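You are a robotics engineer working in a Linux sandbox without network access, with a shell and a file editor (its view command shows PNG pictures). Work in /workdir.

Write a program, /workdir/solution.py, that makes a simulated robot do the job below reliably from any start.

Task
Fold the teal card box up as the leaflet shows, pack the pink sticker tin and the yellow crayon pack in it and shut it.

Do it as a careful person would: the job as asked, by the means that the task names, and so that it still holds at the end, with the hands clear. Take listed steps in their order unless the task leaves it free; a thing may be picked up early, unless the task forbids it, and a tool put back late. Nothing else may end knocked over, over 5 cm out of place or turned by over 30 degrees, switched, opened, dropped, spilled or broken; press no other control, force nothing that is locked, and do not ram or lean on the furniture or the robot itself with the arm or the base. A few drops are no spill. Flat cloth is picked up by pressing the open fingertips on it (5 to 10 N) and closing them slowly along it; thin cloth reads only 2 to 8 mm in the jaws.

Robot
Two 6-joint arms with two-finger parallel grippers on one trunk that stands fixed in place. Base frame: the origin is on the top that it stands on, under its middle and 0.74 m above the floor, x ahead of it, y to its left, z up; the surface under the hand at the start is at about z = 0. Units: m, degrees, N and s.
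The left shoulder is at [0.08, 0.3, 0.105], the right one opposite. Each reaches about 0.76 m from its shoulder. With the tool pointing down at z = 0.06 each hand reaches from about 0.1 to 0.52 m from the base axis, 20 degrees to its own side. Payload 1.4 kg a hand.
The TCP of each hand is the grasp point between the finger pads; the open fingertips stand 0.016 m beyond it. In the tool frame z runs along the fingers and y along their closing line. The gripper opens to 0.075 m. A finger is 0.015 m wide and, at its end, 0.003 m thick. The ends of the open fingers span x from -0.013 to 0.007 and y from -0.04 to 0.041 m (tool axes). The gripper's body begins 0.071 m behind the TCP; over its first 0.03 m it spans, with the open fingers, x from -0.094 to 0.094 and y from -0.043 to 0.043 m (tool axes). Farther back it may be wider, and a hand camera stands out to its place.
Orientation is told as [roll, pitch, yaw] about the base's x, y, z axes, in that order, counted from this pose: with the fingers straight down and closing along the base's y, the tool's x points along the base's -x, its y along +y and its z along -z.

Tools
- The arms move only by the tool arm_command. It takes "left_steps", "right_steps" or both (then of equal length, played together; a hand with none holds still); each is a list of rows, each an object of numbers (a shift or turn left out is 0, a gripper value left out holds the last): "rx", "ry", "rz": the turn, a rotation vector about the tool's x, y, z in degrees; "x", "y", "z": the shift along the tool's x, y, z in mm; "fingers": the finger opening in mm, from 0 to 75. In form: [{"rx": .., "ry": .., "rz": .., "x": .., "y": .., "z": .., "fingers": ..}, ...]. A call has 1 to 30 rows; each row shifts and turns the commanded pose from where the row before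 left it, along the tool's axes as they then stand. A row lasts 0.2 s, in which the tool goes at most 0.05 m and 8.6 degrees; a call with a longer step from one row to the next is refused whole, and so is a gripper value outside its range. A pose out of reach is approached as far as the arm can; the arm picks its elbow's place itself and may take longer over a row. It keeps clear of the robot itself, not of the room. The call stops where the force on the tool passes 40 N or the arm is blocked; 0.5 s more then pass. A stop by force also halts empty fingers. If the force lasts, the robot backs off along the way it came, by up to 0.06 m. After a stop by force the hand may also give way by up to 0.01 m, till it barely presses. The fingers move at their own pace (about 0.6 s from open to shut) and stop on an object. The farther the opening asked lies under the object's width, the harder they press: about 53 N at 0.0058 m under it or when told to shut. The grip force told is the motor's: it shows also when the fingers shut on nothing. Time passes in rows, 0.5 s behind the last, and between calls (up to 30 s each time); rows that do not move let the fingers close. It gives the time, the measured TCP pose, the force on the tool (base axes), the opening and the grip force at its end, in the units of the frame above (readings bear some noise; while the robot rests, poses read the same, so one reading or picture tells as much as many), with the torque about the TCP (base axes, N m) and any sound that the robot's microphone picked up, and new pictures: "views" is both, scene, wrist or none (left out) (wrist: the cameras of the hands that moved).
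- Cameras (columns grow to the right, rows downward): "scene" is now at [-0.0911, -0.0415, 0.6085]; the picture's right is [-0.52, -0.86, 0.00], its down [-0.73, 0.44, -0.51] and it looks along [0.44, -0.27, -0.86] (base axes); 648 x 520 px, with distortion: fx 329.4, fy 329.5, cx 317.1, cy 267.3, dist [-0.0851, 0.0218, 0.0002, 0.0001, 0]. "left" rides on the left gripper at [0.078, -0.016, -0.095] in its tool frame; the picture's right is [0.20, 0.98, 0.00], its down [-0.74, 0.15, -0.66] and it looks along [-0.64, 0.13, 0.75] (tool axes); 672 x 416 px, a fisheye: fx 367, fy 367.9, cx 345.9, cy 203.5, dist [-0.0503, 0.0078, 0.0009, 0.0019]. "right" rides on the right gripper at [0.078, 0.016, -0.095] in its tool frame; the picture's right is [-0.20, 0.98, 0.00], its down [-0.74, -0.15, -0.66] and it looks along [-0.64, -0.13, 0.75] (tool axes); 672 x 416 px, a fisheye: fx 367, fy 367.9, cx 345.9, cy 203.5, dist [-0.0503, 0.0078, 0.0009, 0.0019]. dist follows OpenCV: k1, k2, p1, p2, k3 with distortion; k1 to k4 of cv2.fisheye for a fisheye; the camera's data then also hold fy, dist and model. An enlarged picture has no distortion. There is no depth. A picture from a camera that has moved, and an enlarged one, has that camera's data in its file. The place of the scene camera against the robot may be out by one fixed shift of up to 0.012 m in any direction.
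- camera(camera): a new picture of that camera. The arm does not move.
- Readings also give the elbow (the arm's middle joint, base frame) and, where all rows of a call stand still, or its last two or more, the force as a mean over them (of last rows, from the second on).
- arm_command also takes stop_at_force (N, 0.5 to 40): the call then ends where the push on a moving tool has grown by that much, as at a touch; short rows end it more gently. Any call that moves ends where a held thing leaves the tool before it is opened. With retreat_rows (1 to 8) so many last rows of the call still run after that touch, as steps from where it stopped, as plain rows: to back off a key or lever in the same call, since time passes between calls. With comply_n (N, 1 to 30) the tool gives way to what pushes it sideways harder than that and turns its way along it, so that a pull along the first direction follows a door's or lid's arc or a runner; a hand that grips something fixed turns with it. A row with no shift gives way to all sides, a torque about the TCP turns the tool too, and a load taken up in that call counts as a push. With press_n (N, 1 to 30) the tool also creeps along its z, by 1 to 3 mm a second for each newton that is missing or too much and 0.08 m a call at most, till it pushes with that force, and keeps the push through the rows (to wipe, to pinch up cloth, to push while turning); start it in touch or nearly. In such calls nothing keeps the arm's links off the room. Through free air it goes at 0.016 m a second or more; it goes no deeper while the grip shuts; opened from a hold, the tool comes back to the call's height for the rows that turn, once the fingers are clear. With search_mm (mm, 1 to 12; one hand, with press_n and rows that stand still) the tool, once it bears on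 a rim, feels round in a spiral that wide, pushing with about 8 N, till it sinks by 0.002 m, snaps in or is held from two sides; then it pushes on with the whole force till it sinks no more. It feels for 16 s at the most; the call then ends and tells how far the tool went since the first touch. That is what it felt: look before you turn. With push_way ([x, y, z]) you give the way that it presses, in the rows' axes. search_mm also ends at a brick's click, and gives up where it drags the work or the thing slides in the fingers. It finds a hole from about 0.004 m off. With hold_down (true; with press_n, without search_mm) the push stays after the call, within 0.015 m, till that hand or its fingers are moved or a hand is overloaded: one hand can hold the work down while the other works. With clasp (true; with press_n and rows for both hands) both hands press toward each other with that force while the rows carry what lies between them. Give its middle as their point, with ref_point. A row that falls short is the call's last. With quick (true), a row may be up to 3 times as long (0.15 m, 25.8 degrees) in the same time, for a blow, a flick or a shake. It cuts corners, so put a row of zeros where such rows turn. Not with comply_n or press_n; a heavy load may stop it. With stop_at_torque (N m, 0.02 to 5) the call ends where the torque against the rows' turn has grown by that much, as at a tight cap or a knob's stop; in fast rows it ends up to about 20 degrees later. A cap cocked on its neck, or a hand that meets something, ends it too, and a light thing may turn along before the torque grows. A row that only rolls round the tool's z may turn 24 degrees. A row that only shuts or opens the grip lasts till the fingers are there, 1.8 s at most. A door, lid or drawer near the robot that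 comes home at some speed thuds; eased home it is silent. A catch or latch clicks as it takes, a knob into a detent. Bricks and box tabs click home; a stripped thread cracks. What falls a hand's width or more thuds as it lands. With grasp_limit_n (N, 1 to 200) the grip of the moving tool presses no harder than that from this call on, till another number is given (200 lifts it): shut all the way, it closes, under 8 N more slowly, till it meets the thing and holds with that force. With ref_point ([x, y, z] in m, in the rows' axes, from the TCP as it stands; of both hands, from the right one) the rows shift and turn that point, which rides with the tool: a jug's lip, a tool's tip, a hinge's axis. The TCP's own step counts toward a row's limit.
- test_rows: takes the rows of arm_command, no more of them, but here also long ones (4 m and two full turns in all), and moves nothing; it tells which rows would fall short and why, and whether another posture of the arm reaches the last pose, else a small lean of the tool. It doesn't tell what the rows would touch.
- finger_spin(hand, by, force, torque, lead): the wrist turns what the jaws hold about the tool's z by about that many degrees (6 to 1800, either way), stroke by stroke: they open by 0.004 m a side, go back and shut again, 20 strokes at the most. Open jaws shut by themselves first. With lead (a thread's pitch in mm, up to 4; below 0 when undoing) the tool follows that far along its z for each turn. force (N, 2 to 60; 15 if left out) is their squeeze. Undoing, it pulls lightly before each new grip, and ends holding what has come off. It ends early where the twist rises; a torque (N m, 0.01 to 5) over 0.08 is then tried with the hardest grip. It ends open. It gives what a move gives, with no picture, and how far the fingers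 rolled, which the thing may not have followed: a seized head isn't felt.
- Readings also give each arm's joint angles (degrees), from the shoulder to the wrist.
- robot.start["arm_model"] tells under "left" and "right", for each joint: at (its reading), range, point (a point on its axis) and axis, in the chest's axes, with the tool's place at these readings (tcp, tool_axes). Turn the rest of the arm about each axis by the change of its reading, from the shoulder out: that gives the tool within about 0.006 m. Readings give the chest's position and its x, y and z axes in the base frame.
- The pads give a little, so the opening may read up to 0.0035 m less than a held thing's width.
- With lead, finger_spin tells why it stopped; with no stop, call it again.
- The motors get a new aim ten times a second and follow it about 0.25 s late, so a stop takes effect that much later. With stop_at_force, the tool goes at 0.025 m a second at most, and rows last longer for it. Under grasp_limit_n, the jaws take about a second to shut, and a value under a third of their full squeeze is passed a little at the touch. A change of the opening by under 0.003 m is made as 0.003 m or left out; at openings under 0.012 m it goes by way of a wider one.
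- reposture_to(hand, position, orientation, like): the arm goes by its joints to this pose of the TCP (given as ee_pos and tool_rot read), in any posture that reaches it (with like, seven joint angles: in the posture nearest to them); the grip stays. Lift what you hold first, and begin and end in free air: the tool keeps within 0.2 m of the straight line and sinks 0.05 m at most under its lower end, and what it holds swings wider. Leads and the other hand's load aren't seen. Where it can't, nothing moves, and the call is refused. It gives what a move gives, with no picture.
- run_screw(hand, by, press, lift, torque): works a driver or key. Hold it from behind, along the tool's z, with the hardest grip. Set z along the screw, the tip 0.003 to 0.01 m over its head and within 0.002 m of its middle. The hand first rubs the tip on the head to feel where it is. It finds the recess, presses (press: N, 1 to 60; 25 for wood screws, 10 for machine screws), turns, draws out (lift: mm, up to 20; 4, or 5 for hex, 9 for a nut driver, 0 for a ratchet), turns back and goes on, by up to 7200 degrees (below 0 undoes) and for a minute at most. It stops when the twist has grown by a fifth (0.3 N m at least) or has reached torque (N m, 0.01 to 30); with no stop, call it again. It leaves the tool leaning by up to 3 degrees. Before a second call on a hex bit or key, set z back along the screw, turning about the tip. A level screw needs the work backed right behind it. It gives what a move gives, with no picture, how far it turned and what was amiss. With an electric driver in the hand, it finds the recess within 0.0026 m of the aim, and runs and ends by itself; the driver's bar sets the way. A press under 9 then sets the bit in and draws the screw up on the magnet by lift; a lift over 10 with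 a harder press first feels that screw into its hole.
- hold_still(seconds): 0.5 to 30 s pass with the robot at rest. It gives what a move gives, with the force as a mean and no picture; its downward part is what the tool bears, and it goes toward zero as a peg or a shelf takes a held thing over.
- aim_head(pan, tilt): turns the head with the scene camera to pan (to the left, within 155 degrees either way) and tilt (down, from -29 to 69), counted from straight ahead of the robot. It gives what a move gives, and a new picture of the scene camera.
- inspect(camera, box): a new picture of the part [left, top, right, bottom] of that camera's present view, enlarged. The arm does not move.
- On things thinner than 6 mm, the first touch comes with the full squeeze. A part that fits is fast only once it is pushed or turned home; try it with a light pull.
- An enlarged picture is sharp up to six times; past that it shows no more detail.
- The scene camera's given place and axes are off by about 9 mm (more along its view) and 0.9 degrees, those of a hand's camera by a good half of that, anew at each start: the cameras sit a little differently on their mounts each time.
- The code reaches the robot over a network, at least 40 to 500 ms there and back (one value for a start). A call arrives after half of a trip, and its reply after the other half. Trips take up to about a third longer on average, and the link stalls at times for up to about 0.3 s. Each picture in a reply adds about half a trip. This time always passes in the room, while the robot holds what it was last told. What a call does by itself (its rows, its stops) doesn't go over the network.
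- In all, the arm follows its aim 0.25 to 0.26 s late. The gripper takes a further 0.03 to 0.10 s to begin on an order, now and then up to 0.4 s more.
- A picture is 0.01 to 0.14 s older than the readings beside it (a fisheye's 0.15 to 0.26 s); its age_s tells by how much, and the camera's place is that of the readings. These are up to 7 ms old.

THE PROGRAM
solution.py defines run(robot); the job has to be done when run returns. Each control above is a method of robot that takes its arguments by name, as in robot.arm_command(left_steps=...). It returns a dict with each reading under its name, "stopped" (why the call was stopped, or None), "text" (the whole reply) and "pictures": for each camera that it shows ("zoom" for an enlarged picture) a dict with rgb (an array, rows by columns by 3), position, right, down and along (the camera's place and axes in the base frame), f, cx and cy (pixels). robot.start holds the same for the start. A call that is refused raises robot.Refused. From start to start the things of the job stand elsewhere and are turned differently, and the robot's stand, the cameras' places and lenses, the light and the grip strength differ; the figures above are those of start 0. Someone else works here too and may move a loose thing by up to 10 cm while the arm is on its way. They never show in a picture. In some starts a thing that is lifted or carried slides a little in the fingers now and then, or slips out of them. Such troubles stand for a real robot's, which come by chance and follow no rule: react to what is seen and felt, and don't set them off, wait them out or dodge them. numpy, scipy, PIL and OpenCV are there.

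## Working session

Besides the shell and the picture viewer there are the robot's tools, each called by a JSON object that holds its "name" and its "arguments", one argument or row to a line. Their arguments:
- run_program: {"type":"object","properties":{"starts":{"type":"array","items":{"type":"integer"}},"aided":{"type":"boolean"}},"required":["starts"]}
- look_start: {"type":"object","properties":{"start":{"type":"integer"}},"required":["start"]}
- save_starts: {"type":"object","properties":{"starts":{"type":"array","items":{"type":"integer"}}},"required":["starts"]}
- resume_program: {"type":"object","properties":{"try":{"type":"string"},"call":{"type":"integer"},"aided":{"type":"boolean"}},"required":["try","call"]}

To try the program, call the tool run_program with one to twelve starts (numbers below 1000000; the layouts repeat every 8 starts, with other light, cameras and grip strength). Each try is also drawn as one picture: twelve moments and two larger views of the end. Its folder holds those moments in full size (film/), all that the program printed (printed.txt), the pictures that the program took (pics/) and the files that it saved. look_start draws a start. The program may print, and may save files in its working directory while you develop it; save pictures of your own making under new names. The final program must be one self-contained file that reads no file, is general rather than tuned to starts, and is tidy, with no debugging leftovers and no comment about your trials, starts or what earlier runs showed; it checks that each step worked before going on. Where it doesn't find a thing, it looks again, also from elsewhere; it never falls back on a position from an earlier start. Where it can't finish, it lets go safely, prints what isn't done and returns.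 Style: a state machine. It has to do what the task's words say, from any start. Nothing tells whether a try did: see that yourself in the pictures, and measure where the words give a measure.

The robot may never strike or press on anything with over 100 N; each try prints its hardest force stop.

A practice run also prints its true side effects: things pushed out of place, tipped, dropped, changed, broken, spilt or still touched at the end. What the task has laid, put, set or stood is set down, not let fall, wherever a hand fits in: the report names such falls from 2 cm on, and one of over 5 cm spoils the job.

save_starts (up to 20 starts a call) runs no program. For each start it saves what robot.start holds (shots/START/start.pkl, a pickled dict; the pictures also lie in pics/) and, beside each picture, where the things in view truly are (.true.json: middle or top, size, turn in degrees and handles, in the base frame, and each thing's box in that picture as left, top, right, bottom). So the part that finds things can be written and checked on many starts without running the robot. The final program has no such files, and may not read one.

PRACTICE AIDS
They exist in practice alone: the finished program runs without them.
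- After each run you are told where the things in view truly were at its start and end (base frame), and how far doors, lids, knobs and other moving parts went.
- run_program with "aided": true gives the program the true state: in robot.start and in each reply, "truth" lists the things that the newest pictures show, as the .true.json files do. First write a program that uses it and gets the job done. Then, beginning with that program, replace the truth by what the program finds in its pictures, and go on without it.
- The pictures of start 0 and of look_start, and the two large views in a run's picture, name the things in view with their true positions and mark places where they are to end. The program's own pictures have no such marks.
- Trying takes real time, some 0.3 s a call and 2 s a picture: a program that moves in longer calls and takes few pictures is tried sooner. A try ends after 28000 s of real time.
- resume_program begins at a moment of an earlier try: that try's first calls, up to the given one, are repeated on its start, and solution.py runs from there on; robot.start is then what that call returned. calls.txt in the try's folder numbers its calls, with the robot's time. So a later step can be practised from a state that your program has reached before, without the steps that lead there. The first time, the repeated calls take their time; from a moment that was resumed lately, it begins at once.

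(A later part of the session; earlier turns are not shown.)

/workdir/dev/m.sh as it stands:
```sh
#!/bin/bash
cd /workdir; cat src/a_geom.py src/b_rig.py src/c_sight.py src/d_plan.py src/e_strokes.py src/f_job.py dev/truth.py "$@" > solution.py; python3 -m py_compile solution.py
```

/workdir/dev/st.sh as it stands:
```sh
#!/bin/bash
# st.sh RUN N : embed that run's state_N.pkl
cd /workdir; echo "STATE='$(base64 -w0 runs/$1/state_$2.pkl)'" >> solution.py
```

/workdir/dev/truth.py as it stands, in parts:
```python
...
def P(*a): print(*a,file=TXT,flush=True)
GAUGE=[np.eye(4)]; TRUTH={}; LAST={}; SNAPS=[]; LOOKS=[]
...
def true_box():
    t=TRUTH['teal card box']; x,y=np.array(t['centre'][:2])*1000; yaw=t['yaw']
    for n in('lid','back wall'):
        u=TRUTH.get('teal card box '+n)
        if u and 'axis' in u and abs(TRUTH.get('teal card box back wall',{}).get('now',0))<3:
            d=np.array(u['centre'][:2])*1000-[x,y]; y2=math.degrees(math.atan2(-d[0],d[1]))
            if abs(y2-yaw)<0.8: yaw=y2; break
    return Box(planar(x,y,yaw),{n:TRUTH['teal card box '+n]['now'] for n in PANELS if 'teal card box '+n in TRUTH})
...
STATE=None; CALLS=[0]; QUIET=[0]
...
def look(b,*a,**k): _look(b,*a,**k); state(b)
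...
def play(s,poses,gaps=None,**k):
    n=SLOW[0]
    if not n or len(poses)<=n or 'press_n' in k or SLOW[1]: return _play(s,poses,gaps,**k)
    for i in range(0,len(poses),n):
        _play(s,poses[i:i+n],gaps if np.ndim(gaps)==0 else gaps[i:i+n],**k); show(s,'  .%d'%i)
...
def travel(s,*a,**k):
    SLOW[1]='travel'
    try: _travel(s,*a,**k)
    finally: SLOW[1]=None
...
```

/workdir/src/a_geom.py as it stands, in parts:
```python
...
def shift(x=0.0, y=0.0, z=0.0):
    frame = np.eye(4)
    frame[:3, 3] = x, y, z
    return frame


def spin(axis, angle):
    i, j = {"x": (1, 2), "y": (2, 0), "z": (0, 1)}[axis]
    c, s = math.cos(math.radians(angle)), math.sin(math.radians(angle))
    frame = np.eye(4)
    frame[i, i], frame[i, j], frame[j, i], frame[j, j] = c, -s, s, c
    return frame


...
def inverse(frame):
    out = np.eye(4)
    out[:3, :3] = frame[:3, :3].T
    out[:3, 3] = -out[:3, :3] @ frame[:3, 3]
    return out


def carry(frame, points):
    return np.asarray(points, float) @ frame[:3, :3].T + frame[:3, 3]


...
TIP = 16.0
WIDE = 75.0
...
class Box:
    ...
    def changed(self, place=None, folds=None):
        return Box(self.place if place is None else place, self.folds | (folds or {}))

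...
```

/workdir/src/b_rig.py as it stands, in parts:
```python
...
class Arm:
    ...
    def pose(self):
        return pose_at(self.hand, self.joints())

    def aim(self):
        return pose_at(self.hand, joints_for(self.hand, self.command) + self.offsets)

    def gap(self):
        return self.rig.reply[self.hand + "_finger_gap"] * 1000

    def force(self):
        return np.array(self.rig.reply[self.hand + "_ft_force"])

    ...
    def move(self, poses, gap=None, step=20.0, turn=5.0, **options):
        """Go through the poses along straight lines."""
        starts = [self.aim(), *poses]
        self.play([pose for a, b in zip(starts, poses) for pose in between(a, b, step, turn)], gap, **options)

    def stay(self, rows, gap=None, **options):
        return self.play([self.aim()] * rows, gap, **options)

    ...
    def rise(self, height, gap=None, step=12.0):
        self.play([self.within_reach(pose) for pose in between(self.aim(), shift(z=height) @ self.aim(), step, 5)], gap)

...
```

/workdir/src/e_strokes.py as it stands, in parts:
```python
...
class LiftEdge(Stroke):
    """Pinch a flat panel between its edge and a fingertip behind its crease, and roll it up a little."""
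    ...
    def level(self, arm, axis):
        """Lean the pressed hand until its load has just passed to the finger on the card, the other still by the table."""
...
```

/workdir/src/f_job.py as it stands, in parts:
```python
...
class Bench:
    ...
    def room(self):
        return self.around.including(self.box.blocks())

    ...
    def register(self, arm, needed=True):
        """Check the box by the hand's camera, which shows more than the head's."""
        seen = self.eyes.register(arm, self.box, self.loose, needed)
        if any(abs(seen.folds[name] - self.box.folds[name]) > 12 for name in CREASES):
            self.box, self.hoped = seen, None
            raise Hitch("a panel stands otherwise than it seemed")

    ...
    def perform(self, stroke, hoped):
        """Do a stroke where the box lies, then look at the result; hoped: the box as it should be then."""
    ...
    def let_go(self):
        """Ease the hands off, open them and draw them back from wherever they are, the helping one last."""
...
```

{"name": "run_program", "arguments": {
  "starts": [0,3,5,6],
  "aided": true
}}

```text
start 0: the program ran to its end; ended at 691 s after 259 calls; force stops 0; side effects: none; picture: runs/063_start0/film.png
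truly, at the start (base frame, m): teal card box middle [0.156, -0.147, 0.002], turned 5.0 degrees; pink sticker tin middle [0.079, -0.51, 0.009], turned -1.0 degrees; teal card box inside top [0.156, -0.145, 0.003], turned 5.0 degrees; yellow crayon pack middle [0.233, -0.492, 0.008], turned -22.0 degrees; teal card box inner wall middle [0.172, -0.321, 0.002], turned to -0.0 degrees (shut 90.0, open 0.0); teal card box wall top middle [0.169, -0.289, 0.002], turned to -0.0 degrees (shut 90.0, open 0.0); teal card box right lid wing middle [0.244, 0.082, 0.002], turned to 0.0 degrees (shut 90.0, open 0.0); teal card box front wall middle [0.166, -0.257, 0.002], turned to -0.0 degrees (shut 90.0, open 0.0); teal card box left front ear middle [0.046, -0.265, 0.002], turned to -0.0 degrees (shut 90.0, open 0.0); teal card box lid flap middle [0.126, 0.169, 0.002], turned to 0.0 degrees (shut 90.0, open 0.0); teal card box right front ear middle [0.286, -0.243, 0.002], turned to -0.0 degrees (shut 90.0, open 0.0); teal card box lid middle [0.136, 0.069, 0.002], turned to 0.0 degrees (shut 90.0, open 0.0); teal card box right back ear middle [0.266, -0.028, 0.002], turned to 0.0 degrees (shut 90.0, open 0.0); teal card box left side middle [0.036, -0.158, 0.002], turned to 0.0 degrees (shut 90.0, open 0.0); teal card box back wall middle [0.145, -0.036, 0.002], turned to -0.0 degrees (shut 90.0, open 0.0); teal card box right side middle [0.276, -0.135, 0.002], turned to -0.0 degrees (shut 90.0, open 0.0)
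truly, at the end (base frame, m): teal card box middle [0.217, -0.057, 0.002], turned -40.0 degrees; pink sticker tin middle [0.079, -0.51, 0.009], turned -1.0 degrees; teal card box inside top [0.218, -0.056, 0.003], turned -40.0 degrees; yellow crayon pack middle [0.233, -0.492, 0.008], turned -22.0 degrees; teal card box right front ear middle [0.234, -0.207, 0.029], turned to -31.5 degrees (shut 90.0, open 0.0); teal card box left lid wing middle [0.274, 0.181, 0.002], turned to 0.3 degrees (shut 90.0, open 0.0); card box leaflet middle [0.471, -0.211, 0.133], turned -108.0 degrees; teal card box lid flap middle [0.42, 0.186, 0.002], turned to 0.2 degrees (shut 90.0, open 0.0); teal card box right side middle [0.289, -0.118, 0.031], turned to 84.5 degrees (shut 90.0, open 0.0); teal card box inner wall middle [0.104, -0.192, 0.002], turned to -0.0 degrees (shut 90.0, open 0.0); teal card box wall top middle [0.125, -0.167, 0.002], turned to -0.0 degrees (shut 90.0, open 0.0); teal card box front wall middle [0.146, -0.142, 0.002], turned to 0.0 degrees (shut 90.0, open 0.0); teal card box lid middle [0.356, 0.108, 0.002], turned to -0.1 degrees (shut 90.0, open 0.0); teal card box left back ear middle [0.194, 0.102, 0.006], turned to 0.1 degrees (shut 90.0, open 0.0); teal card box right back ear middle [0.367, -0.049, 0.029], turned to -31.5 degrees (shut 90.0, open 0.0); teal card box right lid wing middle [0.424, 0.056, 0.024], turned to 92.4 degrees (shut 90.0, open 0.0)
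truly, parts that move: teal card box inner wall turns from 90 (shut) to 0 (open) degrees: -0 at the start, -0 to -0 on the way, -0 at the end; teal card box wall top turns from 90 (shut) to 0 (open) degrees: -0 at the start, -0 to -0 on the way, -0 at the end; teal card box right lid wing turns from 90 (shut) to 0 (open) degrees: 0 at the start, 0 to 172 on the way, 92.4 at the end; teal card box front wall turns from 90 (shut) to 0 (open) degrees: -0 at the start, -0 to 0.2 on the way, 0 at the end; teal card box left front ear turns from 90 (shut) to 0 (open) degrees: -0 at the start, -0 to 0.2 on the way, 0.2 at the end; teal card box lid flap turns from 90 (shut) to 0 (open) degrees: 0 at the start, 0 to 0.2 on the way, 0.2 at the end; teal card box right front ear turns from 90 (shut) to 0 (open) degrees: -0 at the start, -51.1 to -0 on the way, -31.5 at the end; teal card box lid turns from 90 (shut) to 0 (open) degrees: 0 at the start, -0.1 to 0.2 on the way, -0.1 at the end

start 3: the program ran to its end; ended at 608 s after 255 calls; force stops 2, the hardest at 44 N; side effects: none; picture: runs/063_start3/film.png
truly, at the start (base frame, m): teal card box middle [0.19, 0.111, 0.002], turned -8.0 degrees; pink sticker tin middle [0.059, -0.168, 0.009], turned 31.0 degrees; teal card box inside top [0.19, 0.113, 0.003], turned -8.0 degrees; yellow crayon pack middle [0.21, -0.225, 0.008], turned 27.0 degrees; card box leaflet middle [0.52, 0.224, 0.133], turned -87.0 degrees; teal card box right lid wing middle [0.329, 0.313, 0.002], turned to 0.0 degrees (shut 90.0, open 0.0); teal card box right back ear middle [0.324, 0.201, 0.002], turned to 0.0 degrees (shut 90.0, open 0.0); teal card box lid middle [0.221, 0.325, 0.002], turned to 0.0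 degrees (shut 90.0, open 0.0); teal card box back wall middle [0.206, 0.221, 0.002], turned to -0.0 degrees (shut 90.0, open 0.0); teal card box lid flap middle [0.235, 0.425, 0.002], turned to 0.0 degrees (shut 90.0, open 0.0); teal card box right side middle [0.309, 0.094, 0.002], turned to -0.0 degrees (shut 90.0, open 0.0); teal card box left lid wing middle [0.113, 0.344, 0.002], turned to 0.0 degrees (shut 90.0, open 0.0); teal card box right front ear middle [0.294, -0.012, 0.002], turned to -0.0 degrees (shut 90.0, open 0.0); teal card box left back ear middle [0.086, 0.235, 0.002], turned to 0.0 degrees (shut 90.0, open 0.0); teal card box inner wall middle [0.165, -0.062, 0.002], turned to -0.0 degrees (shut 90.0, open 0.0); teal card box wall top middle [0.17, -0.03, 0.002], turned to -0.0 degrees (shut 90.0, open 0.0)
truly, at the end (base frame, m): teal card box middle [0.253, 0.048, 0.002], turned -4.0 degrees; pink sticker tin middle [0.059, -0.168, 0.009], turned 31.0 degrees; teal card box inside top [0.253, 0.049, 0.003], turned -4.0 degrees; yellow crayon pack middle [0.21, -0.225, 0.008], turned 27.0 degrees; teal card box lid flap middle [0.271, 0.339, 0.026], turned to 91.3 degrees (shut 90.0, open 0.0); teal card box lid middle [0.266, 0.264, 0.002], turned to -0.1 degrees (shut 90.0, open 0.0); teal card box right lid wing middle [0.375, 0.26, 0.009], turned to 18.6 degrees (shut 90.0, open 0.0); teal card box left lid wing middle [0.157, 0.274, 0.002], turned to 0.3 degrees (shut 90.0, open 0.0); teal card box back wall middle [0.26, 0.158, 0.002], turned to 0.1 degrees (shut 90.0, open 0.0); card box leaflet middle [0.537, 0.243, 0.133], turned -84.0 degrees; teal card box right back ear middle [0.378, 0.148, 0.012], turned to 0.2 degrees (shut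 90.0, open 0.0); teal card box left back ear middle [0.147, 0.156, 0.029], turned to -38.1 degrees (shut 90.0, open 0.0); teal card box inner wall middle [0.241, -0.127, 0.002], turned to -0.0 degrees (shut 90.0, open 0.0); teal card box wall top middle [0.244, -0.095, 0.002], turned to -0.0 degrees (shut 90.0, open 0.0); teal card box front wall middle [0.246, -0.063, 0.002], turned to 0.0 degrees (shut 90.0, open 0.0); teal card box right front ear middle [0.364, -0.067, 0.012], turned to 0.0 degrees (shut 90.0, open 0.0)
truly, parts that move: teal card box right lid wing turns from 90 (shut) to 0 (open) degrees: 0 at the start, 0 to 18.7 on the way, 18.6 at the end; teal card box right back ear turns from 90 (shut) to 0 (open) degrees: 0 at the start, 0 to 0.2 on the way, 0.2 at the end; teal card box lid turns from 90 (shut) to 0 (open) degrees: 0 at the start, -0.2 to 0.1 on the way, -0.1 at the end; teal card box back wall turns from 90 (shut) to 0 (open) degrees: -0 at the start, -0.1 to 0.2 on the way, 0.1 at the end; teal card box lid flap turns from 90 (shut) to 0 (open) degrees: 0 at the start, 0 to 172 on the way, 91.3 at the end; teal card box right side turns from 90 (shut) to 0 (open) degrees: -0 at the start, -0 to 20.9 on the way, 20.9 at the end; teal card box left lid wing turns from 90 (shut) to 0 (open) degrees: 0 at the start, 0 to 0.3 on the way, 0.3 at the end; teal card box right front ear turns from 90 (shut) to 0 (open) degrees: -0 at the start, -0 to -0 on the way, 0 at the end

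start 5: the program ran to its end; ended at 520 s after 216 calls; force stops 0; side effects: none; picture: runs/063_start5/film.png
truly, at the start (base frame, m): teal card box middle [0.184, -0.14, 0.002], turned -8.0 degrees; pink sticker tin middle [0.042, -0.456, 0.009], turned -19.0 degrees; teal card box inside top [0.184, -0.138, 0.003], turned -8.0 degrees; yellow crayon pack middle [0.234, -0.498, 0.008], turned -28.0 degrees; teal card box lid flap middle [0.231, 0.174, 0.002], turned to 0.0 degrees (shut 90.0, open 0.0); teal card box inner wall middle [0.159, -0.313, 0.002], turned to -0.0 degrees (shut 90.0, open 0.0); teal card box right lid wing middle [0.325, 0.062, 0.002], turned to 0.0 degrees (shut 90.0, open 0.0); teal card box wall top middle [0.163, -0.281, 0.002], turned to -0.0 degrees (shut 90.0, open 0.0); teal card box lid middle [0.216, 0.074, 0.002], turned to 0.0 degrees (shut 90.0, open 0.0); teal card box front wall middle [0.168, -0.249, 0.002], turned to -0.0 degrees (shut 90.0, open 0.0); teal card box right front ear middle [0.288, -0.264, 0.002], turned to -0.0 degrees (shut 90.0, open 0.0); teal card box left front ear middle [0.049, -0.228, 0.002], turned to -0.0 degrees (shut 90.0, open 0.0); teal card box left lid wing middle [0.108, 0.094, 0.002], turned to 0.0 degrees (shut 90.0, open 0.0); teal card box right back ear middle [0.319, -0.051, 0.002], turned to 0.0 degrees (shut 90.0, open 0.0); card box leaflet middle [0.527, -0.08, 0.133], turned -83.0 degrees; teal card box back wall middle [0.2, -0.03, 0.002], turned to -0.0 degrees (shut 90.0, open 0.0)
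truly, at the end (base frame, m): teal card box middle [0.294, -0.097, 0.002], turned 4.0 degrees; pink sticker tin middle [0.042, -0.456, 0.009], turned -19.0 degrees; teal card box inside top [0.293, -0.096, 0.003], turned 4.0 degrees; yellow crayon pack middle [0.234, -0.498, 0.008], turned -28.0 degrees; teal card box inner wall middle [0.304, -0.272, 0.002], turned to -0.0 degrees (shut 90.0, open 0.0); teal card box wall top middle [0.302, -0.24, 0.002], turned to -0.0 degrees (shut 90.0, open 0.0); teal card box lid flap middle [0.276, 0.193, 0.026], turned to 93.0 degrees (shut 90.0, open 0.0); teal card box front wall middle [0.3, -0.208, 0.002], turned to 0.3 degrees (shut 90.0, open 0.0); teal card box left front ear middle [0.181, -0.212, 0.008], turned to 0.1 degrees (shut 90.0, open 0.0); teal card box right front ear middle [0.4, -0.199, 0.029], turned to -6.6 degrees (shut 90.0, open 0.0); teal card box right lid wing middle [0.365, 0.127, 0.024], turned to 93.6 degrees (shut 90.0, open 0.0); teal card box lid middle [0.28, 0.118, 0.002], turned to -0.1 degrees (shut 90.0, open 0.0); teal card box left lid wing middle [0.171, 0.115, 0.002], turned to 0.3 degrees (shut 90.0, open 0.0); teal card box left side middle [0.174, -0.105, 0.008], turned to 12.8 degrees (shut 90.0, open 0.0); teal card box right side middle [0.39, -0.092, 0.03], turned to 79.7 degrees (shut 90.0, open 0.0); card box leaflet middle [0.527, -0.08, 0.133], turned -83.0 degrees
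truly, parts that move: teal card box lid flap turns from 90 (shut) to 0 (open) degrees: 0 at the start, 0 to 172 on the way, 93 at the end; teal card box inner wall turns from 90 (shut) to 0 (open) degrees: -0 at the start, -0 to -0 on the way, -0 at the end; teal card box right lid wing turns from 90 (shut) to 0 (open) degrees: 0 at the start, 0 to 172 on the way, 93.6 at the end; teal card box wall top turns from 90 (shut) to 0 (open) degrees: -0 at the start, -0 to -0 on the way, -0 at the end; teal card box lid turns from 90 (shut) to 0 (open) degrees: 0 at the start, -0.2 to 0.1 on the way, -0.1 at the end; teal card box front wall turns from 90 (shut) to 0 (open) degrees: -0 at the start, -0 to 0.3 on the way, 0.3 at the end; teal card box right front ear turns from 90 (shut) to 0 (open) degrees: -0 at the start, -19.7 to 0.1 on the way, -6.6 at the end; teal card box left front ear turns from 90 (shut) to 0 (open) degrees: -0 at the start, -0 to 0.1 on the way, 0.1 at the end

start 6: the program ran to its end; ended at 486 s after 199 calls; force stops 0; side effects: none; picture: runs/063_start6/film.png
truly, at the start (base frame, m): teal card box middle [0.214, -0.122, 0.002], turned 1.0 degrees; pink sticker tin middle [0.169, -0.439, 0.009], turned 30.0 degrees; teal card box inside top [0.214, -0.12, 0.003], turned 1.0 degrees; yellow crayon pack middle [0.328, -0.404, 0.008], turned 32.0 degrees; teal card box right lid wing middle [0.321, 0.099, 0.002], turned to 0.0 degrees (shut 90.0, open 0.0); teal card box lid flap middle [0.211, 0.196, 0.002], turned to 0.0 degrees (shut 90.0, open 0.0); teal card box lid middle [0.212, 0.095, 0.002], turned to 0.0 degrees (shut 90.0, open 0.0); teal card box right back ear middle [0.334, -0.013, 0.002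], turned to 0.0 degrees (shut 90.0, open 0.0); card box leaflet middle [0.515, -0.027, 0.133], turned -98.0 degrees; teal card box left lid wing middle [0.102, 0.097, 0.002], turned to 0.0 degrees (shut 90.0, open 0.0); teal card box back wall middle [0.213, -0.011, 0.002], turned to -0.0 degrees (shut 90.0, open 0.0); teal card box inner wall middle [0.216, -0.297, 0.002], turned to -0.0 degrees (shut 90.0, open 0.0); teal card box wall top middle [0.216, -0.265, 0.002], turned to -0.0 degrees (shut 90.0, open 0.0); teal card box left front ear middle [0.095, -0.231, 0.002], turned to -0.0 degrees (shut 90.0, open 0.0); teal card box right side middle [0.335, -0.12, 0.002], turned to -0.0 degrees (shut 90.0, open 0.0); teal card box front wall middle [0.215, -0.232, 0.002], turned to -0.0 degrees (shut 90.0, open 0.0)
truly, at the end (base frame, m): teal card box middle [0.299, 0.152, 0.002], turned 4.0 degrees; pink sticker tin middle [0.169, -0.439, 0.009], turned 30.0 degrees; teal card box inside top [0.299, 0.154, 0.003], turned 4.0 degrees; yellow crayon pack middle [0.328, -0.404, 0.008], turned 32.0 degrees; teal card box lid flap middle [0.277, 0.445, 0.026], turned to 88.7 degrees (shut 90.0, open 0.0); teal card box right lid wing middle [0.369, 0.378, 0.024], turned to 90.3 degrees (shut 90.0, open 0.0); teal card box lid middle [0.283, 0.368, 0.002], turned to -0.2 degrees (shut 90.0, open 0.0); teal card box back wall middle [0.291, 0.263, 0.002], turned to 0.1 degrees (shut 90.0, open 0.0); teal card box right back ear middle [0.402, 0.263, 0.028], turned to -33.3 degrees (shut 90.0, open 0.0); teal card box left lid wing middle [0.173, 0.363, 0.002], turned to 0.3 degrees (shut 90.0, open 0.0); teal card box left back ear middle [0.18, 0.246, 0.028],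 turned to -33.5 degrees (shut 90.0, open 0.0); teal card box right side middle [0.394, 0.159, 0.031], turned to 83.2 degrees (shut 90.0, open 0.0); teal card box left side middle [0.204, 0.145, 0.03], turned to 81.7 degrees (shut 90.0, open 0.0); teal card box right front ear middle [0.413, 0.056, 0.029], turned to -24.0 degrees (shut 90.0, open 0.0); teal card box front wall middle [0.307, 0.042, 0.002], turned to 0.0 degrees (shut 90.0, open 0.0); teal card box left front ear middle [0.195, 0.041, 0.028], turned to -33.6 degrees (shut 90.0, open 0.0)
truly, parts that move: teal card box right lid wing turns from 90 (shut) to 0 (open) degrees: 0 at the start, 0 to 172 on the way, 90.3 at the end; teal card box lid flap turns from 90 (shut) to 0 (open) degrees: 0 at the start, 0 to 172 on the way, 88.7 at the end; teal card box lid turns from 90 (shut) to 0 (open) degrees: 0 at the start, -0.3 to 0.3 on the way, -0.2 at the end; teal card box right back ear turns from 90 (shut) to 0 (open) degrees: 0 at the start, -66.5 to 0.1 on the way, -33.3 at the end; teal card box left lid wing turns from 90 (shut) to 0 (open) degrees: 0 at the start, 0 to 0.4 on the way, 0.3 at the end; teal card box back wall turns from 90 (shut) to 0 (open) degrees: -0 at the start, -0.1 to 0.6 on the way, 0.1 at the end; teal card box inner wall turns from 90 (shut) to 0 (open) degrees: -0 at the start, -0 to -0 on the way, -0 at the end; teal card box wall top turns from 90 (shut) to 0 (open) degrees: -0 at the start, -0 to -0 on the way, -0 at the end
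```

```bash
cd /workdir; cat > dev/oo.sh <<'E'
#!/bin/bash
# oo.sh RUNNUM [width] [extra regex to drop] : short logs of a batch
cd /workdir; for d in runs/$1_start*; do echo "== $d"; grep -v -E "^   (${3:-hold|gripped|back|round|pinch|roll|over|error|landed|hooked}|  \.)|^(mount|solve|leaflet|pink|yellow)|^    |^  File|^Traceback" $d/out.txt | sed -E 's/array|np.float64//g; s/ at \[/ [/; s/\| STATE/S/; s/ err \[[^]]*\]//; s/ +/ /g; s/\[ /[/g; s/\. / /g; s/\.\]/]/g; s/ call [0-9]+//; s/stopped in row/row/; s/the force on the tool passed its limit at//; s/\(the readings.*//' | cut -c1-${2:-150}; done
E
dev/oo.sh 063 140 'hold|gripped|pinch|over|landed'
```

```text
== runs/063_start0
-- LiftEdge right lid wing 20.0 left (-18, 0, 1)
 roll l tip [-17.6 11.4 18.9] lag [0.5 5 -0.3] F [-0.2 -4.3 9.3] gap 44.0 box 159 -145 5 0 rlw=15
 look 316 0.97 [158 -145 5] | rlw=15 S 47
-- FoldOver right lid wing 14.3 left (-18, -30, 0, 1) [-60 220]
HITCH right arm: row 30 (row 30: the arm would meet the other arm; short by 0.004 m and 1.0 degrees)
 look 315 0.97 [158 -145 5] | S 57
-- FoldOver right lid wing 14.3 left (-18, -30, 0, 1) [-60 220]
 error -4.6 -7.7
 hooked l tip [-18.6 26.2 17 ] lag [-0.6 3.1 -3.7] F [-1.2 2 -1.1] gap 35.9 box 158 -145 5 0 rlw=17
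 press l tip [-15.5 -39.6 11.5] lag [2.5 9.2 -0 ] F [2.4 4.4 11.8] gap 35.9 box 158 -145 5 0 rlw=172
 look 316 0.97 [158 -145 5] | rlw=93 S 78
MOVE [162.6 -183.7 6.4] 5.8
-- Drag 20.0 left
 look 313 0.96 [159 -173 6] | S 87
-- LiftEdge lid flap 20.0 right (0, 0, -1)
HITCH right arm: row 1 (row 1: the arm would meet the robot's body; short by 0.0 m and 0.0 degrees)
 look 326 0.95 [159 -173 6] lfe-3 | S 99
-- LiftEdge lid flap 20.0 right (0, 0, -1)
HITCH right arm: row 1 (row 1: the arm would meet the robot's body; short by 0.0 m and 0.0 degrees)
 look 325 0.95 [159 -173 6] lfe-3 | S 110
-- LiftEdge lid flap 20.0 right (0, 0, -1)
HITCH right arm: row 1 (row 1: the arm would meet the robot's body; short by 0.0 m and 0.0 degrees)
 look 325 0.95 [159 -173 6] lfe-3 | S 121
-- LiftEdge lid flap 20.0 right (0, 0, -1)
HITCH right arm: row 1 (row 1: the arm would meet the robot's body; short by 0.0 m and 0.0 degrees)
 look 324 0.96 [159 -173 6] lfe-3 | S 132
-- LiftEdge right side 20.0 right (0, 0, -1)
 roll r tip [0.7 15.3 12.3] lag [0.8 0.1 -6.5] F [-2.4 1.2 -0.5] gap 17.8 box 163 -174 6 0 rs=8
 look 325 0.96 [158 -174 5] lfe-3 | rs=8 S 144
-- LiftEdge right side 20.0 right (0, 0, -1)
 register right 183 0.8 [0.5 0.6 1.7]
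 roll r tip [0.6 21.3 19.8] lag [0.6 6.1 1 ] F [-2.3 -3.6 14 ] gap 54.4 box 157 -174 5 0 rs=42
 look 324 0.97 [154 -175 5] lfe-3 | rs=17 S 156
-- FoldOver right side 15.4 right (0, -22, 0, 1) [-50 60]
 error 0.6 -0.9
 hooked r tip [0.1 32.3 12.2] lag [0.1 4.9 -2.2] F [0.8 2.7 0 ] gap 36.3 box 154 -175 5 0 rs=19
 press r tip [-4.2 -49.8 14.7] lag [-4.2 11.5 0.3] F [4.4 3.1 20 ] gap 35.9 box 154 -175 5 0 rfe=-51 rbe=-51 rs=154
 look 370 0.96 [154 -175 5] lfe-3 | rs=85 rfe=-32 rbe=-32 S 175
MOVE [218.8 -53.9 -39.2] 9.3
-- Carry 20.0 right
 look 403 0.98 [215 -56 -40] | S 184
-- LiftEdge left side 18.8 right (30, 0, 1)
 roll r tip [28.1 20.1 16.2] lag [-1.8 5.2 -2.6] F [2.5 -1 6 ] gap 50.7 box 213 -55 -40 0 ls=8
 look 408 0.98 [216 -57 -40] | ls=8 S 196
-- FoldOver left side 15.8 left (15, -30, 25, 1) [50 -60]
 error -7.9 -9.4
 hooked l tip [15.5 40.3 16.9] lag [0.5 4.7 -3.9] F [0.5 3.7 -1.7] gap 36.3 box 216 -57 -40 0 
 press l tip [8.7 -55.4 2.8] lag [-6.4 0.7 0.2] F [13.8 4.9 24.5] gap 35.9 box 216 -57 -40 0 
 look 408 0.98 [216 -57 -40] | S 217
-- FoldOver left side 15.8 left (15, -30, 25, 1) [50 -60]
 error -7.3 -10.2
 hooked l tip [15.3 39.9 17.8] lag [0.3 4.4 -3.9] F [0.7 2.3 -1.3] gap 36.3 box 216 -57 -40 0 
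 press l tip [9.5 -55.7 3.9] lag [-5.6 0.1 0.2] F [14 5.2 23.3] gap 35.9 box 217 -57 -40 0 
 look 408 0.99 [217 -57 -40] | S 238
-- FoldOver left side 15.8 left (15, -30, 25, 1) [50 -60]
 error -7.2 -10.3
 hooked l tip [15.6 40.6 17.5] lag [0.6 4.7 -4.2] F [-0.6 2.8 -1.1] gap 36.3 box 217 -57 -40 0 
 press l tip [9.8 -54 3.7] lag [-5.3 1.7 0.2] F [13.6 3.8 23.3] gap 35.9 box 217 -57 -40 0 
 look 407 0.98 [217 -57 -40] | S 259
== runs/063_start3
MOVE [230 72.1 -6.9] -79.9
-- Drag 20.0 left
 look 328 0.99 [218 82 -6] | S 44
MOVE [198.5 83.3 -4.8] -98.9
-- Drag 20.0 left
 look 312 0.99 [207 80 -7] | S 52
MOVE [228.2 81.7 -5.3] -91.8
-- Drag 20.0 left
 look 330 0.98 [222 80 -6] | S 60
MOVE None -74.9
-- LiftEdge right lid wing 20.0 left (-18, 0, 1)
 roll l tip [-21.5 12.8 19.8] lag [-3.5 6.8 0 ] F [-0.2 -1.6 6.8] gap 45.1 box 231 83 -6 0 rlw=6
 look 342 0.99 [228 82 -5] | rlw=6 S 74
MOVE None -75.0
-- LiftEdge right lid wing 18.6 left (-5, 0, 1)
 roll l tip [-6.8 14.3 19.9] lag [-1.8 8.2 0.6] F [-0.5 0.7 5.3] gap 45.6 box 234 83 -5 0 rlw=19
 look 335 0.99 [232 82 -4] | rlw=19 S 88
MOVE [253.2 43.6 -2.4] 13.2
-- Drag 20.0 left
 look 361 0.99 [248 52 -3] | S 96
-- LiftEdge lid flap 18.8 left (30, 0, 1)
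 roll l tip [29.1 6.9 14.5] lag [-0.9 0.9 -5.8] F [-2.1 -0.1 -0.3] gap 28.3 box 248 55 -3 0 lf=14
 look 361 0.99 [247 52 -3] | lf=14 S 109
-- FoldOver lid flap 15.2 left (30, -30, 0, 1) [-45 175]
 error -3.3 -5.7
 hooked l tip [30.7 25.7 15.2] lag [0.7 3 -3.3] F [-0.1 2.4 -0.8] gap 35.7 box 247 52 -3 0 lf=18
 press l tip [31.7 -49.1 10.2] lag [1.7 0.9 -0.1] F [1.3 1.7 8.4] gap 35.5 box 247 52 -3 0 lf=172
 look 367 0.98 [247 52 -3] | lf=91 S 128
-- LiftEdge right side 18.4 left (30, 0, 1)
 roll l tip [29.2 20.9 19.2] lag [-0.8 5.6 0.6] F [0.1 -1.8 8.4] gap 50.4 box 250 52 -3 0 rs=10
 look 371 0.99 [247 54 -3] | rs=10 S 143
-- FoldOver right side 6.7 right (15, -15, 25, -1) [-50 60]
 error -5.6 -7.6
 hooked r tip [16.2 36.1 9.5] lag [1.2 4.2 -3.4] F [-1 2.7 -0.3] gap 36.1 box 247 53 -3 0 
 press r tip [15.5 -60.8 5.4] lag [0.6 -1.1 0 ] F [4.6 -1.3 23.2] gap 35.7 box 246 51 -4 0 
 look 373 0.99 [246 50 -4] | S 162
-- FoldOver right side 7.1 right (0, -15, 25, -1) [-50 60]
 error -6.0 -8.6
 hooked r tip [0.1 36.3 9.5] lag [0.1 4.1 -4.4] F [-1.6 4.4 -0.6] gap 36.1 box 247 50 -4 0 
 press r tip [-0.1 -60.2 5.7] lag [-0.1 -0.7 0.1] F [4.8 -2.3 24.7] gap 35.7 box 247 50 -4 0 rs=13
 look 375 0.98 [248 50 -4] | rs=13 S 181
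-- FoldOver right side 8.6 right (30, -15, 12, -1) [-50 60]
HITCH right arm: row 21 (row 21: joint 4 at its end (1 is at the shoulder); short by 0.01 m and 2.0 degrees)
STOPPED row 3 (right hand):  40 N 
STOPPED row 3 (right hand):  44 N 
 look 375 0.99 [248 50 -4] | rs=10 S 190
-- FoldOver right side 7.0 right (15, -15, 25, -1) [-50 60]
 error -5.6 -7.1
 hooked r tip [14.9 36.1 9.8] lag [-0.1 4.4 -2.6] F [-1.1 3.7 0.2] gap 36.1 box 248 49 -4 0 rs=12
 press r tip [14.1 -60.7 5.3] lag [-0.8 -0.8 0.1] F [4.7 -0.8 23.7] gap 35.7 box 248 49 -4 0 rs=21
 look 377 0.99 [249 49 -5] | rs=21 S 209
-- LiftEdge left side 20.0 right (0, 0, 1)
 roll r tip [-3 19.6 18.3] lag [-3 4.9 -0.9] F [4 -2.2 11.1] gap 48.5 box 247 49 -5 0 ls=7
 look 365 0.99 [249 49 -4] | ls=7 S 222
-- LiftEdge left side 20.0 right (0, 0, 1)
 roll r tip [-1.8 22.5 18.6] lag [-1.8 7.7 -0.6] F [-1.9 1.5 1.3] gap 47.5 box 249 48 -4 0 ls=11
 look 366 0.98 [253 48 -4] | ls=11 S 235
-- FoldOver left side 11.9 right (0, -22, -12, 1) [50 60]
 error -3.3 -5.6
 hooked r tip [-0.6 36.6 10.1] lag [-0.6 5.7 -4.2] F [0.2 2.6 -0.1] gap 36.1 box 252 48 -4 0 
 press r tip [-1.8 -57.8 15.8] lag [-1.8 1.6 -0.1] F [-1.7 2.5 22.6] gap 35.9 box 253 48 -4 0 lbe=-78 ls=161 lfe=-78
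 look 482 0.99 [253 48 -3] | ls=84 lfe=-38 lbe=-38 S 255
== runs/063_start5
-- LiftEdge right lid wing 20.0 left (-18, 0, 1)
 roll l tip [-18 12.2 19.6] lag [-0 5.8 0 ] F [1.2 -5.3 14 ] gap 48.9 box 190 -138 -9 0 rlw=9
 look 345 0.99 [189 -138 -9] | rlw=9 S 49
-- LiftEdge right lid wing 20.0 left (-18, 0, 1)
 roll l tip [-17.7 13.3 19.2] lag [0.3 6.9 0.1] F [1 -5.5 10.1] gap 48.4 box 190 -138 -8 0 rlw=19
 look 340 0.98 [188 -138 -7] | rlw=19 S 61
-- FoldOver right lid wing 12.6 left (-18, -22, -25, -1) [-60 220]
 error -2.0 -3.5
 hooked l tip [-15.3 25.2 13.9] lag [2.7 5.9 -3.1] F [0.5 4.2 -0.4] gap 36.3 box 188 -138 -7 0 rlw=23
 press l tip [-10.9 -39.7 11.8] lag [7.1 11.9 0.1] F [-7.3 2 13 ] gap 36.1 box 188 -138 -7 0 rlw=172
 look 342 0.98 [188 -138 -7] | rlw=94 S 80
-- LiftEdge lid flap 18.8 left (-30, 0, 1)
 roll l tip [-30.5 10.5 18.7] lag [-0.5 4.4 -2.2] F [0.1 0.4 0.4] gap 40.9 box 187 -136 -7 0 lf=11
 look 343 0.97 [187 -138 -7] | lf=11 S 93
-- FoldOver lid flap 10.6 left (30, -30, -12, 1) [-45 190]
 error -6.0 -7.5
 hooked l tip [30.1 29.6 14.7] lag [0.1 4.7 -5 ] F [0.3 3.1 -0.1] gap 36.0 box 187 -138 -7 0 
 press l tip [28.7 -49.3 11.5] lag [-1.3 -0.1 -0.1] F [-1.6 2.8 9.1] gap 35.8 box 187 -138 -7 0 lf=172
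 look 341 0.96 [187 -138 -7] | lf=93 S 112
-- LiftEdge right side 20.0 right (0, 0, -1)
 roll r tip [0.5 19 19.7] lag [0.5 3.9 -0.2] F [-1 -2.6 12.6] gap 51.0 box 191 -139 -7 0 rs=9
 look 341 0.96 [187 -138 -7] | rs=9 S 124
-- FoldOver right side 16.2 right (0, -30, 25, 1) [-50 60]
 error -6.0 -8.0
 hooked r tip [-0.9 39.7 16.3] lag [-0.9 5.3 -3.4] F [0.4 3.4 0.2] gap 36.1 box 187 -139 -7 0 rs=11
 press r tip [-17.5 -41.1 17.9] lag [-17.5 16.1 1.4] F [8.7 4.4 25.7] gap 35.8 box 187 -139 -7 0 rfe=-20 rbe=-23 rs=145
 look 362 0.97 [186 -140 -8] | rs=80 rfe=-7 rbe=-8 S 143
MOVE [294.5 -98 7.8] 11.6
-- Carry 18.2 right
 look 396 0.97 [286 -102 7] | S 152
-- LiftEdge left side 20.0 right (0, 0, 1)
 roll r tip [-1.6 20.4 19.7] lag [-1.7 5.6 -0.5] F [2 -2 4] gap 44.1 box 283 -103 7 0 ls=5
 look 392 0.97 [286 -103 7] | ls=5 S 165
-- LiftEdge left side 20.0 right (0, 0, 1)
 roll r tip [-2.3 21 19.7] lag [-2.3 6.2 0.4] F [-1.1 1.4 4.7] gap 46.9 box 285 -103 7 0 ls=9
 look 392 0.97 [287 -103 7] | ls=9 S 178
-- FoldOver left side 16.9 left (30, -30, 12, -1) [50 -60]
 error -3.6 -5.8
 hooked l tip [30.1 38.1 13.1] lag [0.1 4.5 -4.6] F [-2 2.1 -1.2] gap 36.1 box 287 -103 7 0 ls=11
 press l tip [30.8 -60.2 1.9] lag [0.5 -1.8 0.2] F [2.5 3.4 24.6] gap 35.7 box 290 -101 6 0 
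 look 392 0.97 [290 -101 6] | S 197
-- FoldOver left side 16.9 left (30, -30, 12, -1) [50 -60]
 error -4.0 -7.3
 hooked l tip [29.5 38.1 14.1] lag [-0.5 4.6 -5.1] F [0 2.9 -0.5] gap 36.3 box 290 -101 6 0 ls=12
 press l tip [31.2 -58.8 2.4] lag [1 -1.2 0.1] F [3.4 4 23.5] gap 35.8 box 293 -97 4 0 ls=13
 look 390 0.98 [294 -97 4] | ls=13 S 216
== runs/063_start6
-- LiftEdge right lid wing 20.0 left (-18, 0, 1)
 roll l tip [-18 12.6 20.8] lag [0 6.2 1.5] F [1.2 0.8 4.2] gap 49.3 box 216 -121 0 0 rlw=16
 look 365 0.99 [215 -121 1] | rlw=16 S 48
-- FoldOver right lid wing 16.2 left (-18, -30, -25, -1) [-60 220]
 error -5.5 -7.4
 hooked l tip [-17.8 26.5 17.3] lag [0.2 3.8 -4.6] F [-0.1 4.1 -0.3] gap 36.0 box 215 -121 1 0 rlw=19
 press l tip [-10.5 -37 14.5] lag [7.5 12 -0.7] F [-5.8 3.4 10.9] gap 36.0 box 215 -121 1 0 rlw=172
 look 366 0.99 [215 -121 1] | rlw=90 S 67
MOVE None 3.1
-- LiftEdge lid flap 18.8 left (-30, 0, 1)
 roll l tip [-32.7 11.6 18 ] lag [-2.6 5.6 -1.2] F [-1.1 1.5 3.1] gap 46.2 box 215 -121 1 0 lf=12
 look 365 0.99 [215 -123 2] | lf=12 S 81
MOVE None 4.6
-- FoldOver lid flap 4.6 left (30, -22, 0, 1) [-45 175]
 error -3.9 -5.4
 hooked l tip [30.4 28.2 10.5] lag [0.4 5.7 -3.6] F [0.8 4 0.4] gap 36.4 box 215 -122 1 0 
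 press l tip [27.6 -49.9 8.2] lag [-2.3 1.2 0.2] F [-0.5 1.6 9.7] gap 36.0 box 214 -122 1 0 lf=172
 look 363 0.98 [214 -122 1] | lf=89 S 102
-- LiftEdge right side 20.0 right (0, 0, -1)
 roll r tip [-1.2 21.2 20.2] lag [-1.2 6.1 0.9] F [-2 -3.7 13.9] gap 52.4 box 220 -123 1 0 rs=10
 look 363 0.98 [215 -123 1] | rs=10 S 114
-- FoldOver right side 11.2 right (0, -15, 0, -1) [-50 60]
 error -1.7 -3.9
 hooked r tip [-0.5 36.5 5.3] lag [-0.5 5.6 -4.1] F [0.2 4 -0.5] gap 36.0 box 216 -124 1 0 
 press r tip [-1.7 -51.2 15.9] lag [-1.7 9.5 0.1] F [-1.8 0.7 18.4] gap 36.0 box 216 -124 1 0 rbe=-66 rs=158 rfe=-67
 look 407 0.98 [216 -124 1] | rs=84 rfe=-34 rbe=-33 S 133
MOVE [270.4 159.1 2.4] 6.5
-- Carry 16.6 left
 look 372 0.98 [286 150 1] | S 142
-- LiftEdge left side 18.1 left (-30, 0, -1)
 roll l tip [-28 18.7 17.5] lag [2 3.7 -1.8] F [1 2 0.5] gap 47.6 box 285 151 1 0 ls=4
 look 375 0.99 [286 151 2] | ls=4 S 154
-- LiftEdge left side 18.0 left (-30, 0, -1)
 roll l tip [-28.3 17.8 17.3] lag [1.6 2.7 -2.5] F [2.6 2.1 0.4] gap 44.5 box 287 152 2 0 ls=8
 look 374 0.98 [288 152 2] | ls=8 S 166
-- LiftEdge left side 18.8 left (-30, 0, -1)
 roll l tip [-29.4 16.7 16.1] lag [0.6 1.8 -3.3] F [2.5 2.9 0.2] gap 40.5 box 294 153 3 0 ls=12
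 look 370 0.99 [297 155 3] | ls=12 rfe=-30 S 179
-- FoldOver left side 15.7 right (-30, -30, -12, 1) [50 60]
 error -5.2 -7.8
 hooked r tip [-30.6 36.2 14.6] lag [-0.6 3.9 -5.6] F [-0.2 2.7 -0.9] gap 36.0 box 297 154 3 0 
 press r tip [-31.2 -54.2 17.1] lag [-1.2 3.2 0.1] F [-1.7 4.3 16.4] gap 35.7 box 299 152 4 0 lfe=-70 rfe=-24 ls=159 lbe=-70
 look 483 0.99 [299 152 4] | ls=82 rfe=-24 lfe=-34 lbe=-34 S 199
```

```bash
cd /workdir && ls runs/063_start6/state_*.pkl | head -20 | tr '\n' ' '; cat > /tmp/x.py <<'E'
def main(b):
    def do(self, job, arm, settings, holds):
        landing, pivot = job.box.place @ self.pose(*settings, self.DIP), job.box.place @ self.crease
        arm.travel(shift(z=35) @ landing, job.room(), self.opening)
        job.register(arm)
        arm.move([shift(z=20) @ landing, shift(z=5) @ landing])
        arm.stay(7, press_n=self.PUSH)
        self.level(arm, pivot[:3, 0])
        arm.stay(4, 0, press_n=self.PUSH, grasp_limit_n=GRIP)
        F=inverse(job.box.place @ self.crease)
        def tr(tag):
            N=F@arm.pose(); g=arm.gap(); f=settings[-1]
            P('  ',tag,'in',carry(N,[0,-f*g/2,TIP])[1:],'out',carry(N,[0,f*g/2,TIP])[1:],'lean %.0f'%math.degrees(math.atan2(N[1,2],-N[2,2])),'gap %.1f'%g,'grip',arm.rig.reply[arm.hand+'_gripper_force'],'F',(F[:3,:3]@arm.force())[1:],'ang %.0f'%TRUTH['teal card box '+self.name]['now'],'box',(F@GAUGE[0]@true_box().place)[1,3].round(1))
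        tr('pinch')
        pivot[:3, 3] = carry(arm.aim(), [0, -settings[-1] * arm.gap() / 2, TIP])
        poses=[pivot @ shift(0, -self.IN * part ** 2, np.interp(part, [0, 0.4, 1], [0, 2, self.LIFT])) @ spin("x", part * (self.ROLL - self.DIP))
                  @ inverse(pivot) @ arm.aim() for part in np.linspace(0, 1, 9)[1:]]
        g=0 if CLOSE is None else arm.gap()-CLOSE
        for i in range(0,8,2):
            arm.play(poses[i:i+2],g); tr(i)
        arm.stay(2, WIDE, grasp_limit_n=200)
        arm.rise(35)
    LiftEdge.do=do
    global GRIP,CLOSE
    for name,places,GRIP,CLOSE in (('left side',(-30,0,30),14,None),('left side',(-30,0,30),14,4),('right side',(-30,0,30),14,4),('lid flap',(-30,0,30),8,None),('right lid wing',(-5,-18,-30),20,6),('left lid wing',(5,18,30),14,6)):
        P('GRIP',GRIP,CLOSE)
        try: b.perform(LiftEdge(b.box,name,places),b.box.changed(folds={name:b.box.folds[name]+10}))
        except Hitch as h: P('HITCH',h); b.let_go(); b.look()
E
dev/m.sh /tmp/x.py; dev/st.sh 063_start6 36
```

```text
runs/063_start6/state_102.pkl runs/063_start6/state_114.pkl runs/063_start6/state_133.pkl runs/063_start6/state_142.pkl runs/063_start6/state_154.pkl runs/063_start6/state_166.pkl runs/063_start6/state_179.pkl runs/063_start6/state_199.pkl runs/063_start6/state_36.pkl runs/063_start6/state_48.pkl runs/063_start6/state_67.pkl runs/063_start6/state_81.pkl 
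```

{"name": "resume_program", "arguments": {
  "try": "063_start6",
  "call": 36,
  "aided": true
}}

```text
start 6: the program ran to its end; ended at 269 s after 91 calls; force stops 1, the hardest at 40 N; side effects: none; picture: runs/064_start6/film.png
truly, at the start (base frame, m): teal card box middle [0.214, -0.122, 0.002], turned 1.0 degrees; pink sticker tin middle [0.169, -0.439, 0.009], turned 30.0 degrees; teal card box inside top [0.214, -0.12, 0.003], turned 1.0 degrees; yellow crayon pack middle [0.328, -0.404, 0.008], turned 32.0 degrees; teal card box right lid wing middle [0.321, 0.099, 0.002], turned to 0.0 degrees (shut 90.0, open 0.0); teal card box lid flap middle [0.211, 0.196, 0.002], turned to 0.0 degrees (shut 90.0, open 0.0); teal card box lid middle [0.212, 0.095, 0.002], turned to 0.0 degrees (shut 90.0, open 0.0); teal card box right back ear middle [0.334, -0.013, 0.002], turned to 0.0 degrees (shut 90.0, open 0.0); card box leaflet middle [0.515, -0.027, 0.133], turned -98.0 degrees; teal card box left lid wing middle [0.102, 0.097, 0.002], turned to 0.0 degrees (shut 90.0, open 0.0); teal card box back wall middle [0.213, -0.011, 0.002], turned to -0.0 degrees (shut 90.0, open 0.0); teal card box inner wall middle [0.216, -0.297, 0.002], turned to -0.0 degrees (shut 90.0, open 0.0); teal card box wall top middle [0.216, -0.265, 0.002], turned to -0.0 degrees (shut 90.0, open 0.0); teal card box left front ear middle [0.095, -0.231, 0.002], turned to -0.0 degrees (shut 90.0, open 0.0); teal card box right side middle [0.335, -0.12, 0.002], turned to -0.0 degrees (shut 90.0, open 0.0); teal card box front wall middle [0.215, -0.232, 0.002], turned to -0.0 degrees (shut 90.0, open 0.0)
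truly, at the end (base frame, m): teal card box middle [0.217, -0.11, 0.002], turned -1.0 degrees; pink sticker tin middle [0.169, -0.439, 0.009], turned 30.0 degrees; teal card box inside top [0.217, -0.109, 0.003], turned -1.0 degrees; yellow crayon pack middle [0.328, -0.404, 0.008], turned 32.0 degrees; teal card box inner wall middle [0.215, -0.285, 0.002], turned to 0.0 degrees (shut 90.0, open 0.0); teal card box wall top middle [0.215, -0.254, 0.002], turned to 0.0 degrees (shut 90.0, open 0.0); teal card box right front ear middle [0.336, -0.219, 0.008], turned to 0.0 degrees (shut 90.0, open 0.0); teal card box front wall middle [0.216, -0.221, 0.002], turned to 0.0 degrees (shut 90.0, open 0.0); teal card box lid flap middle [0.22, 0.206, 0.005], turned to 9.0 degrees (shut 90.0, open 0.0); teal card box left front ear middle [0.095, -0.217, 0.002], turned to 0.0 degrees (shut 90.0, open 0.0); teal card box right lid wing middle [0.328, 0.108, 0.006], turned to 12.2 degrees (shut 90.0, open 0.0); teal card box right side middle [0.337, -0.112, 0.008], turned to 12.0 degrees (shut 90.0, open 0.0); teal card box lid middle [0.219, 0.106, 0.002], turned to 0.1 degrees (shut 90.0, open 0.0); teal card box left lid wing middle [0.11, 0.11, 0.007], turned to 14.6 degrees (shut 90.0, open 0.0); teal card box left side middle [0.096, -0.109, 0.002], turned to 0.1 degrees (shut 90.0, open 0.0); teal card box right back ear middle [0.338, -0.004, 0.008], turned to 0.0 degrees (shut 90.0, open 0.0)
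truly, parts that move: teal card box right lid wing turns from 90 (shut) to 0 (open) degrees: 0 at the start, 0 to 35.4 on the way, 12.2 at the end; teal card box lid flap turns from 90 (shut) to 0 (open) degrees: 0 at the start, 0 to 24.8 on the way, 9 at the end; teal card box lid turns from 90 (shut) to 0 (open) degrees: 0 at the start, -0.1 to 0.1 on the way, 0.1 at the end; teal card box right back ear turns from 90 (shut) to 0 (open) degrees: 0 at the start, 0 to 0.1 on the way, 0 at the end; teal card box left lid wing turns from 90 (shut) to 0 (open) degrees: 0 at the start, 0 to 38.2 on the way, 14.6 at the end; teal card box back wall turns from 90 (shut) to 0 (open) degrees: -0 at the start, -0.1 to 0.1 on the way, -0.1 at the end; teal card box inner wall turns from 90 (shut) to 0 (open) degrees: -0 at the start, -0 to -0 on the way, 0 at the end; teal card box wall top turns from 90 (shut) to 0 (open) degrees: -0 at the start, -0 to -0 on the way, 0 at the end
```

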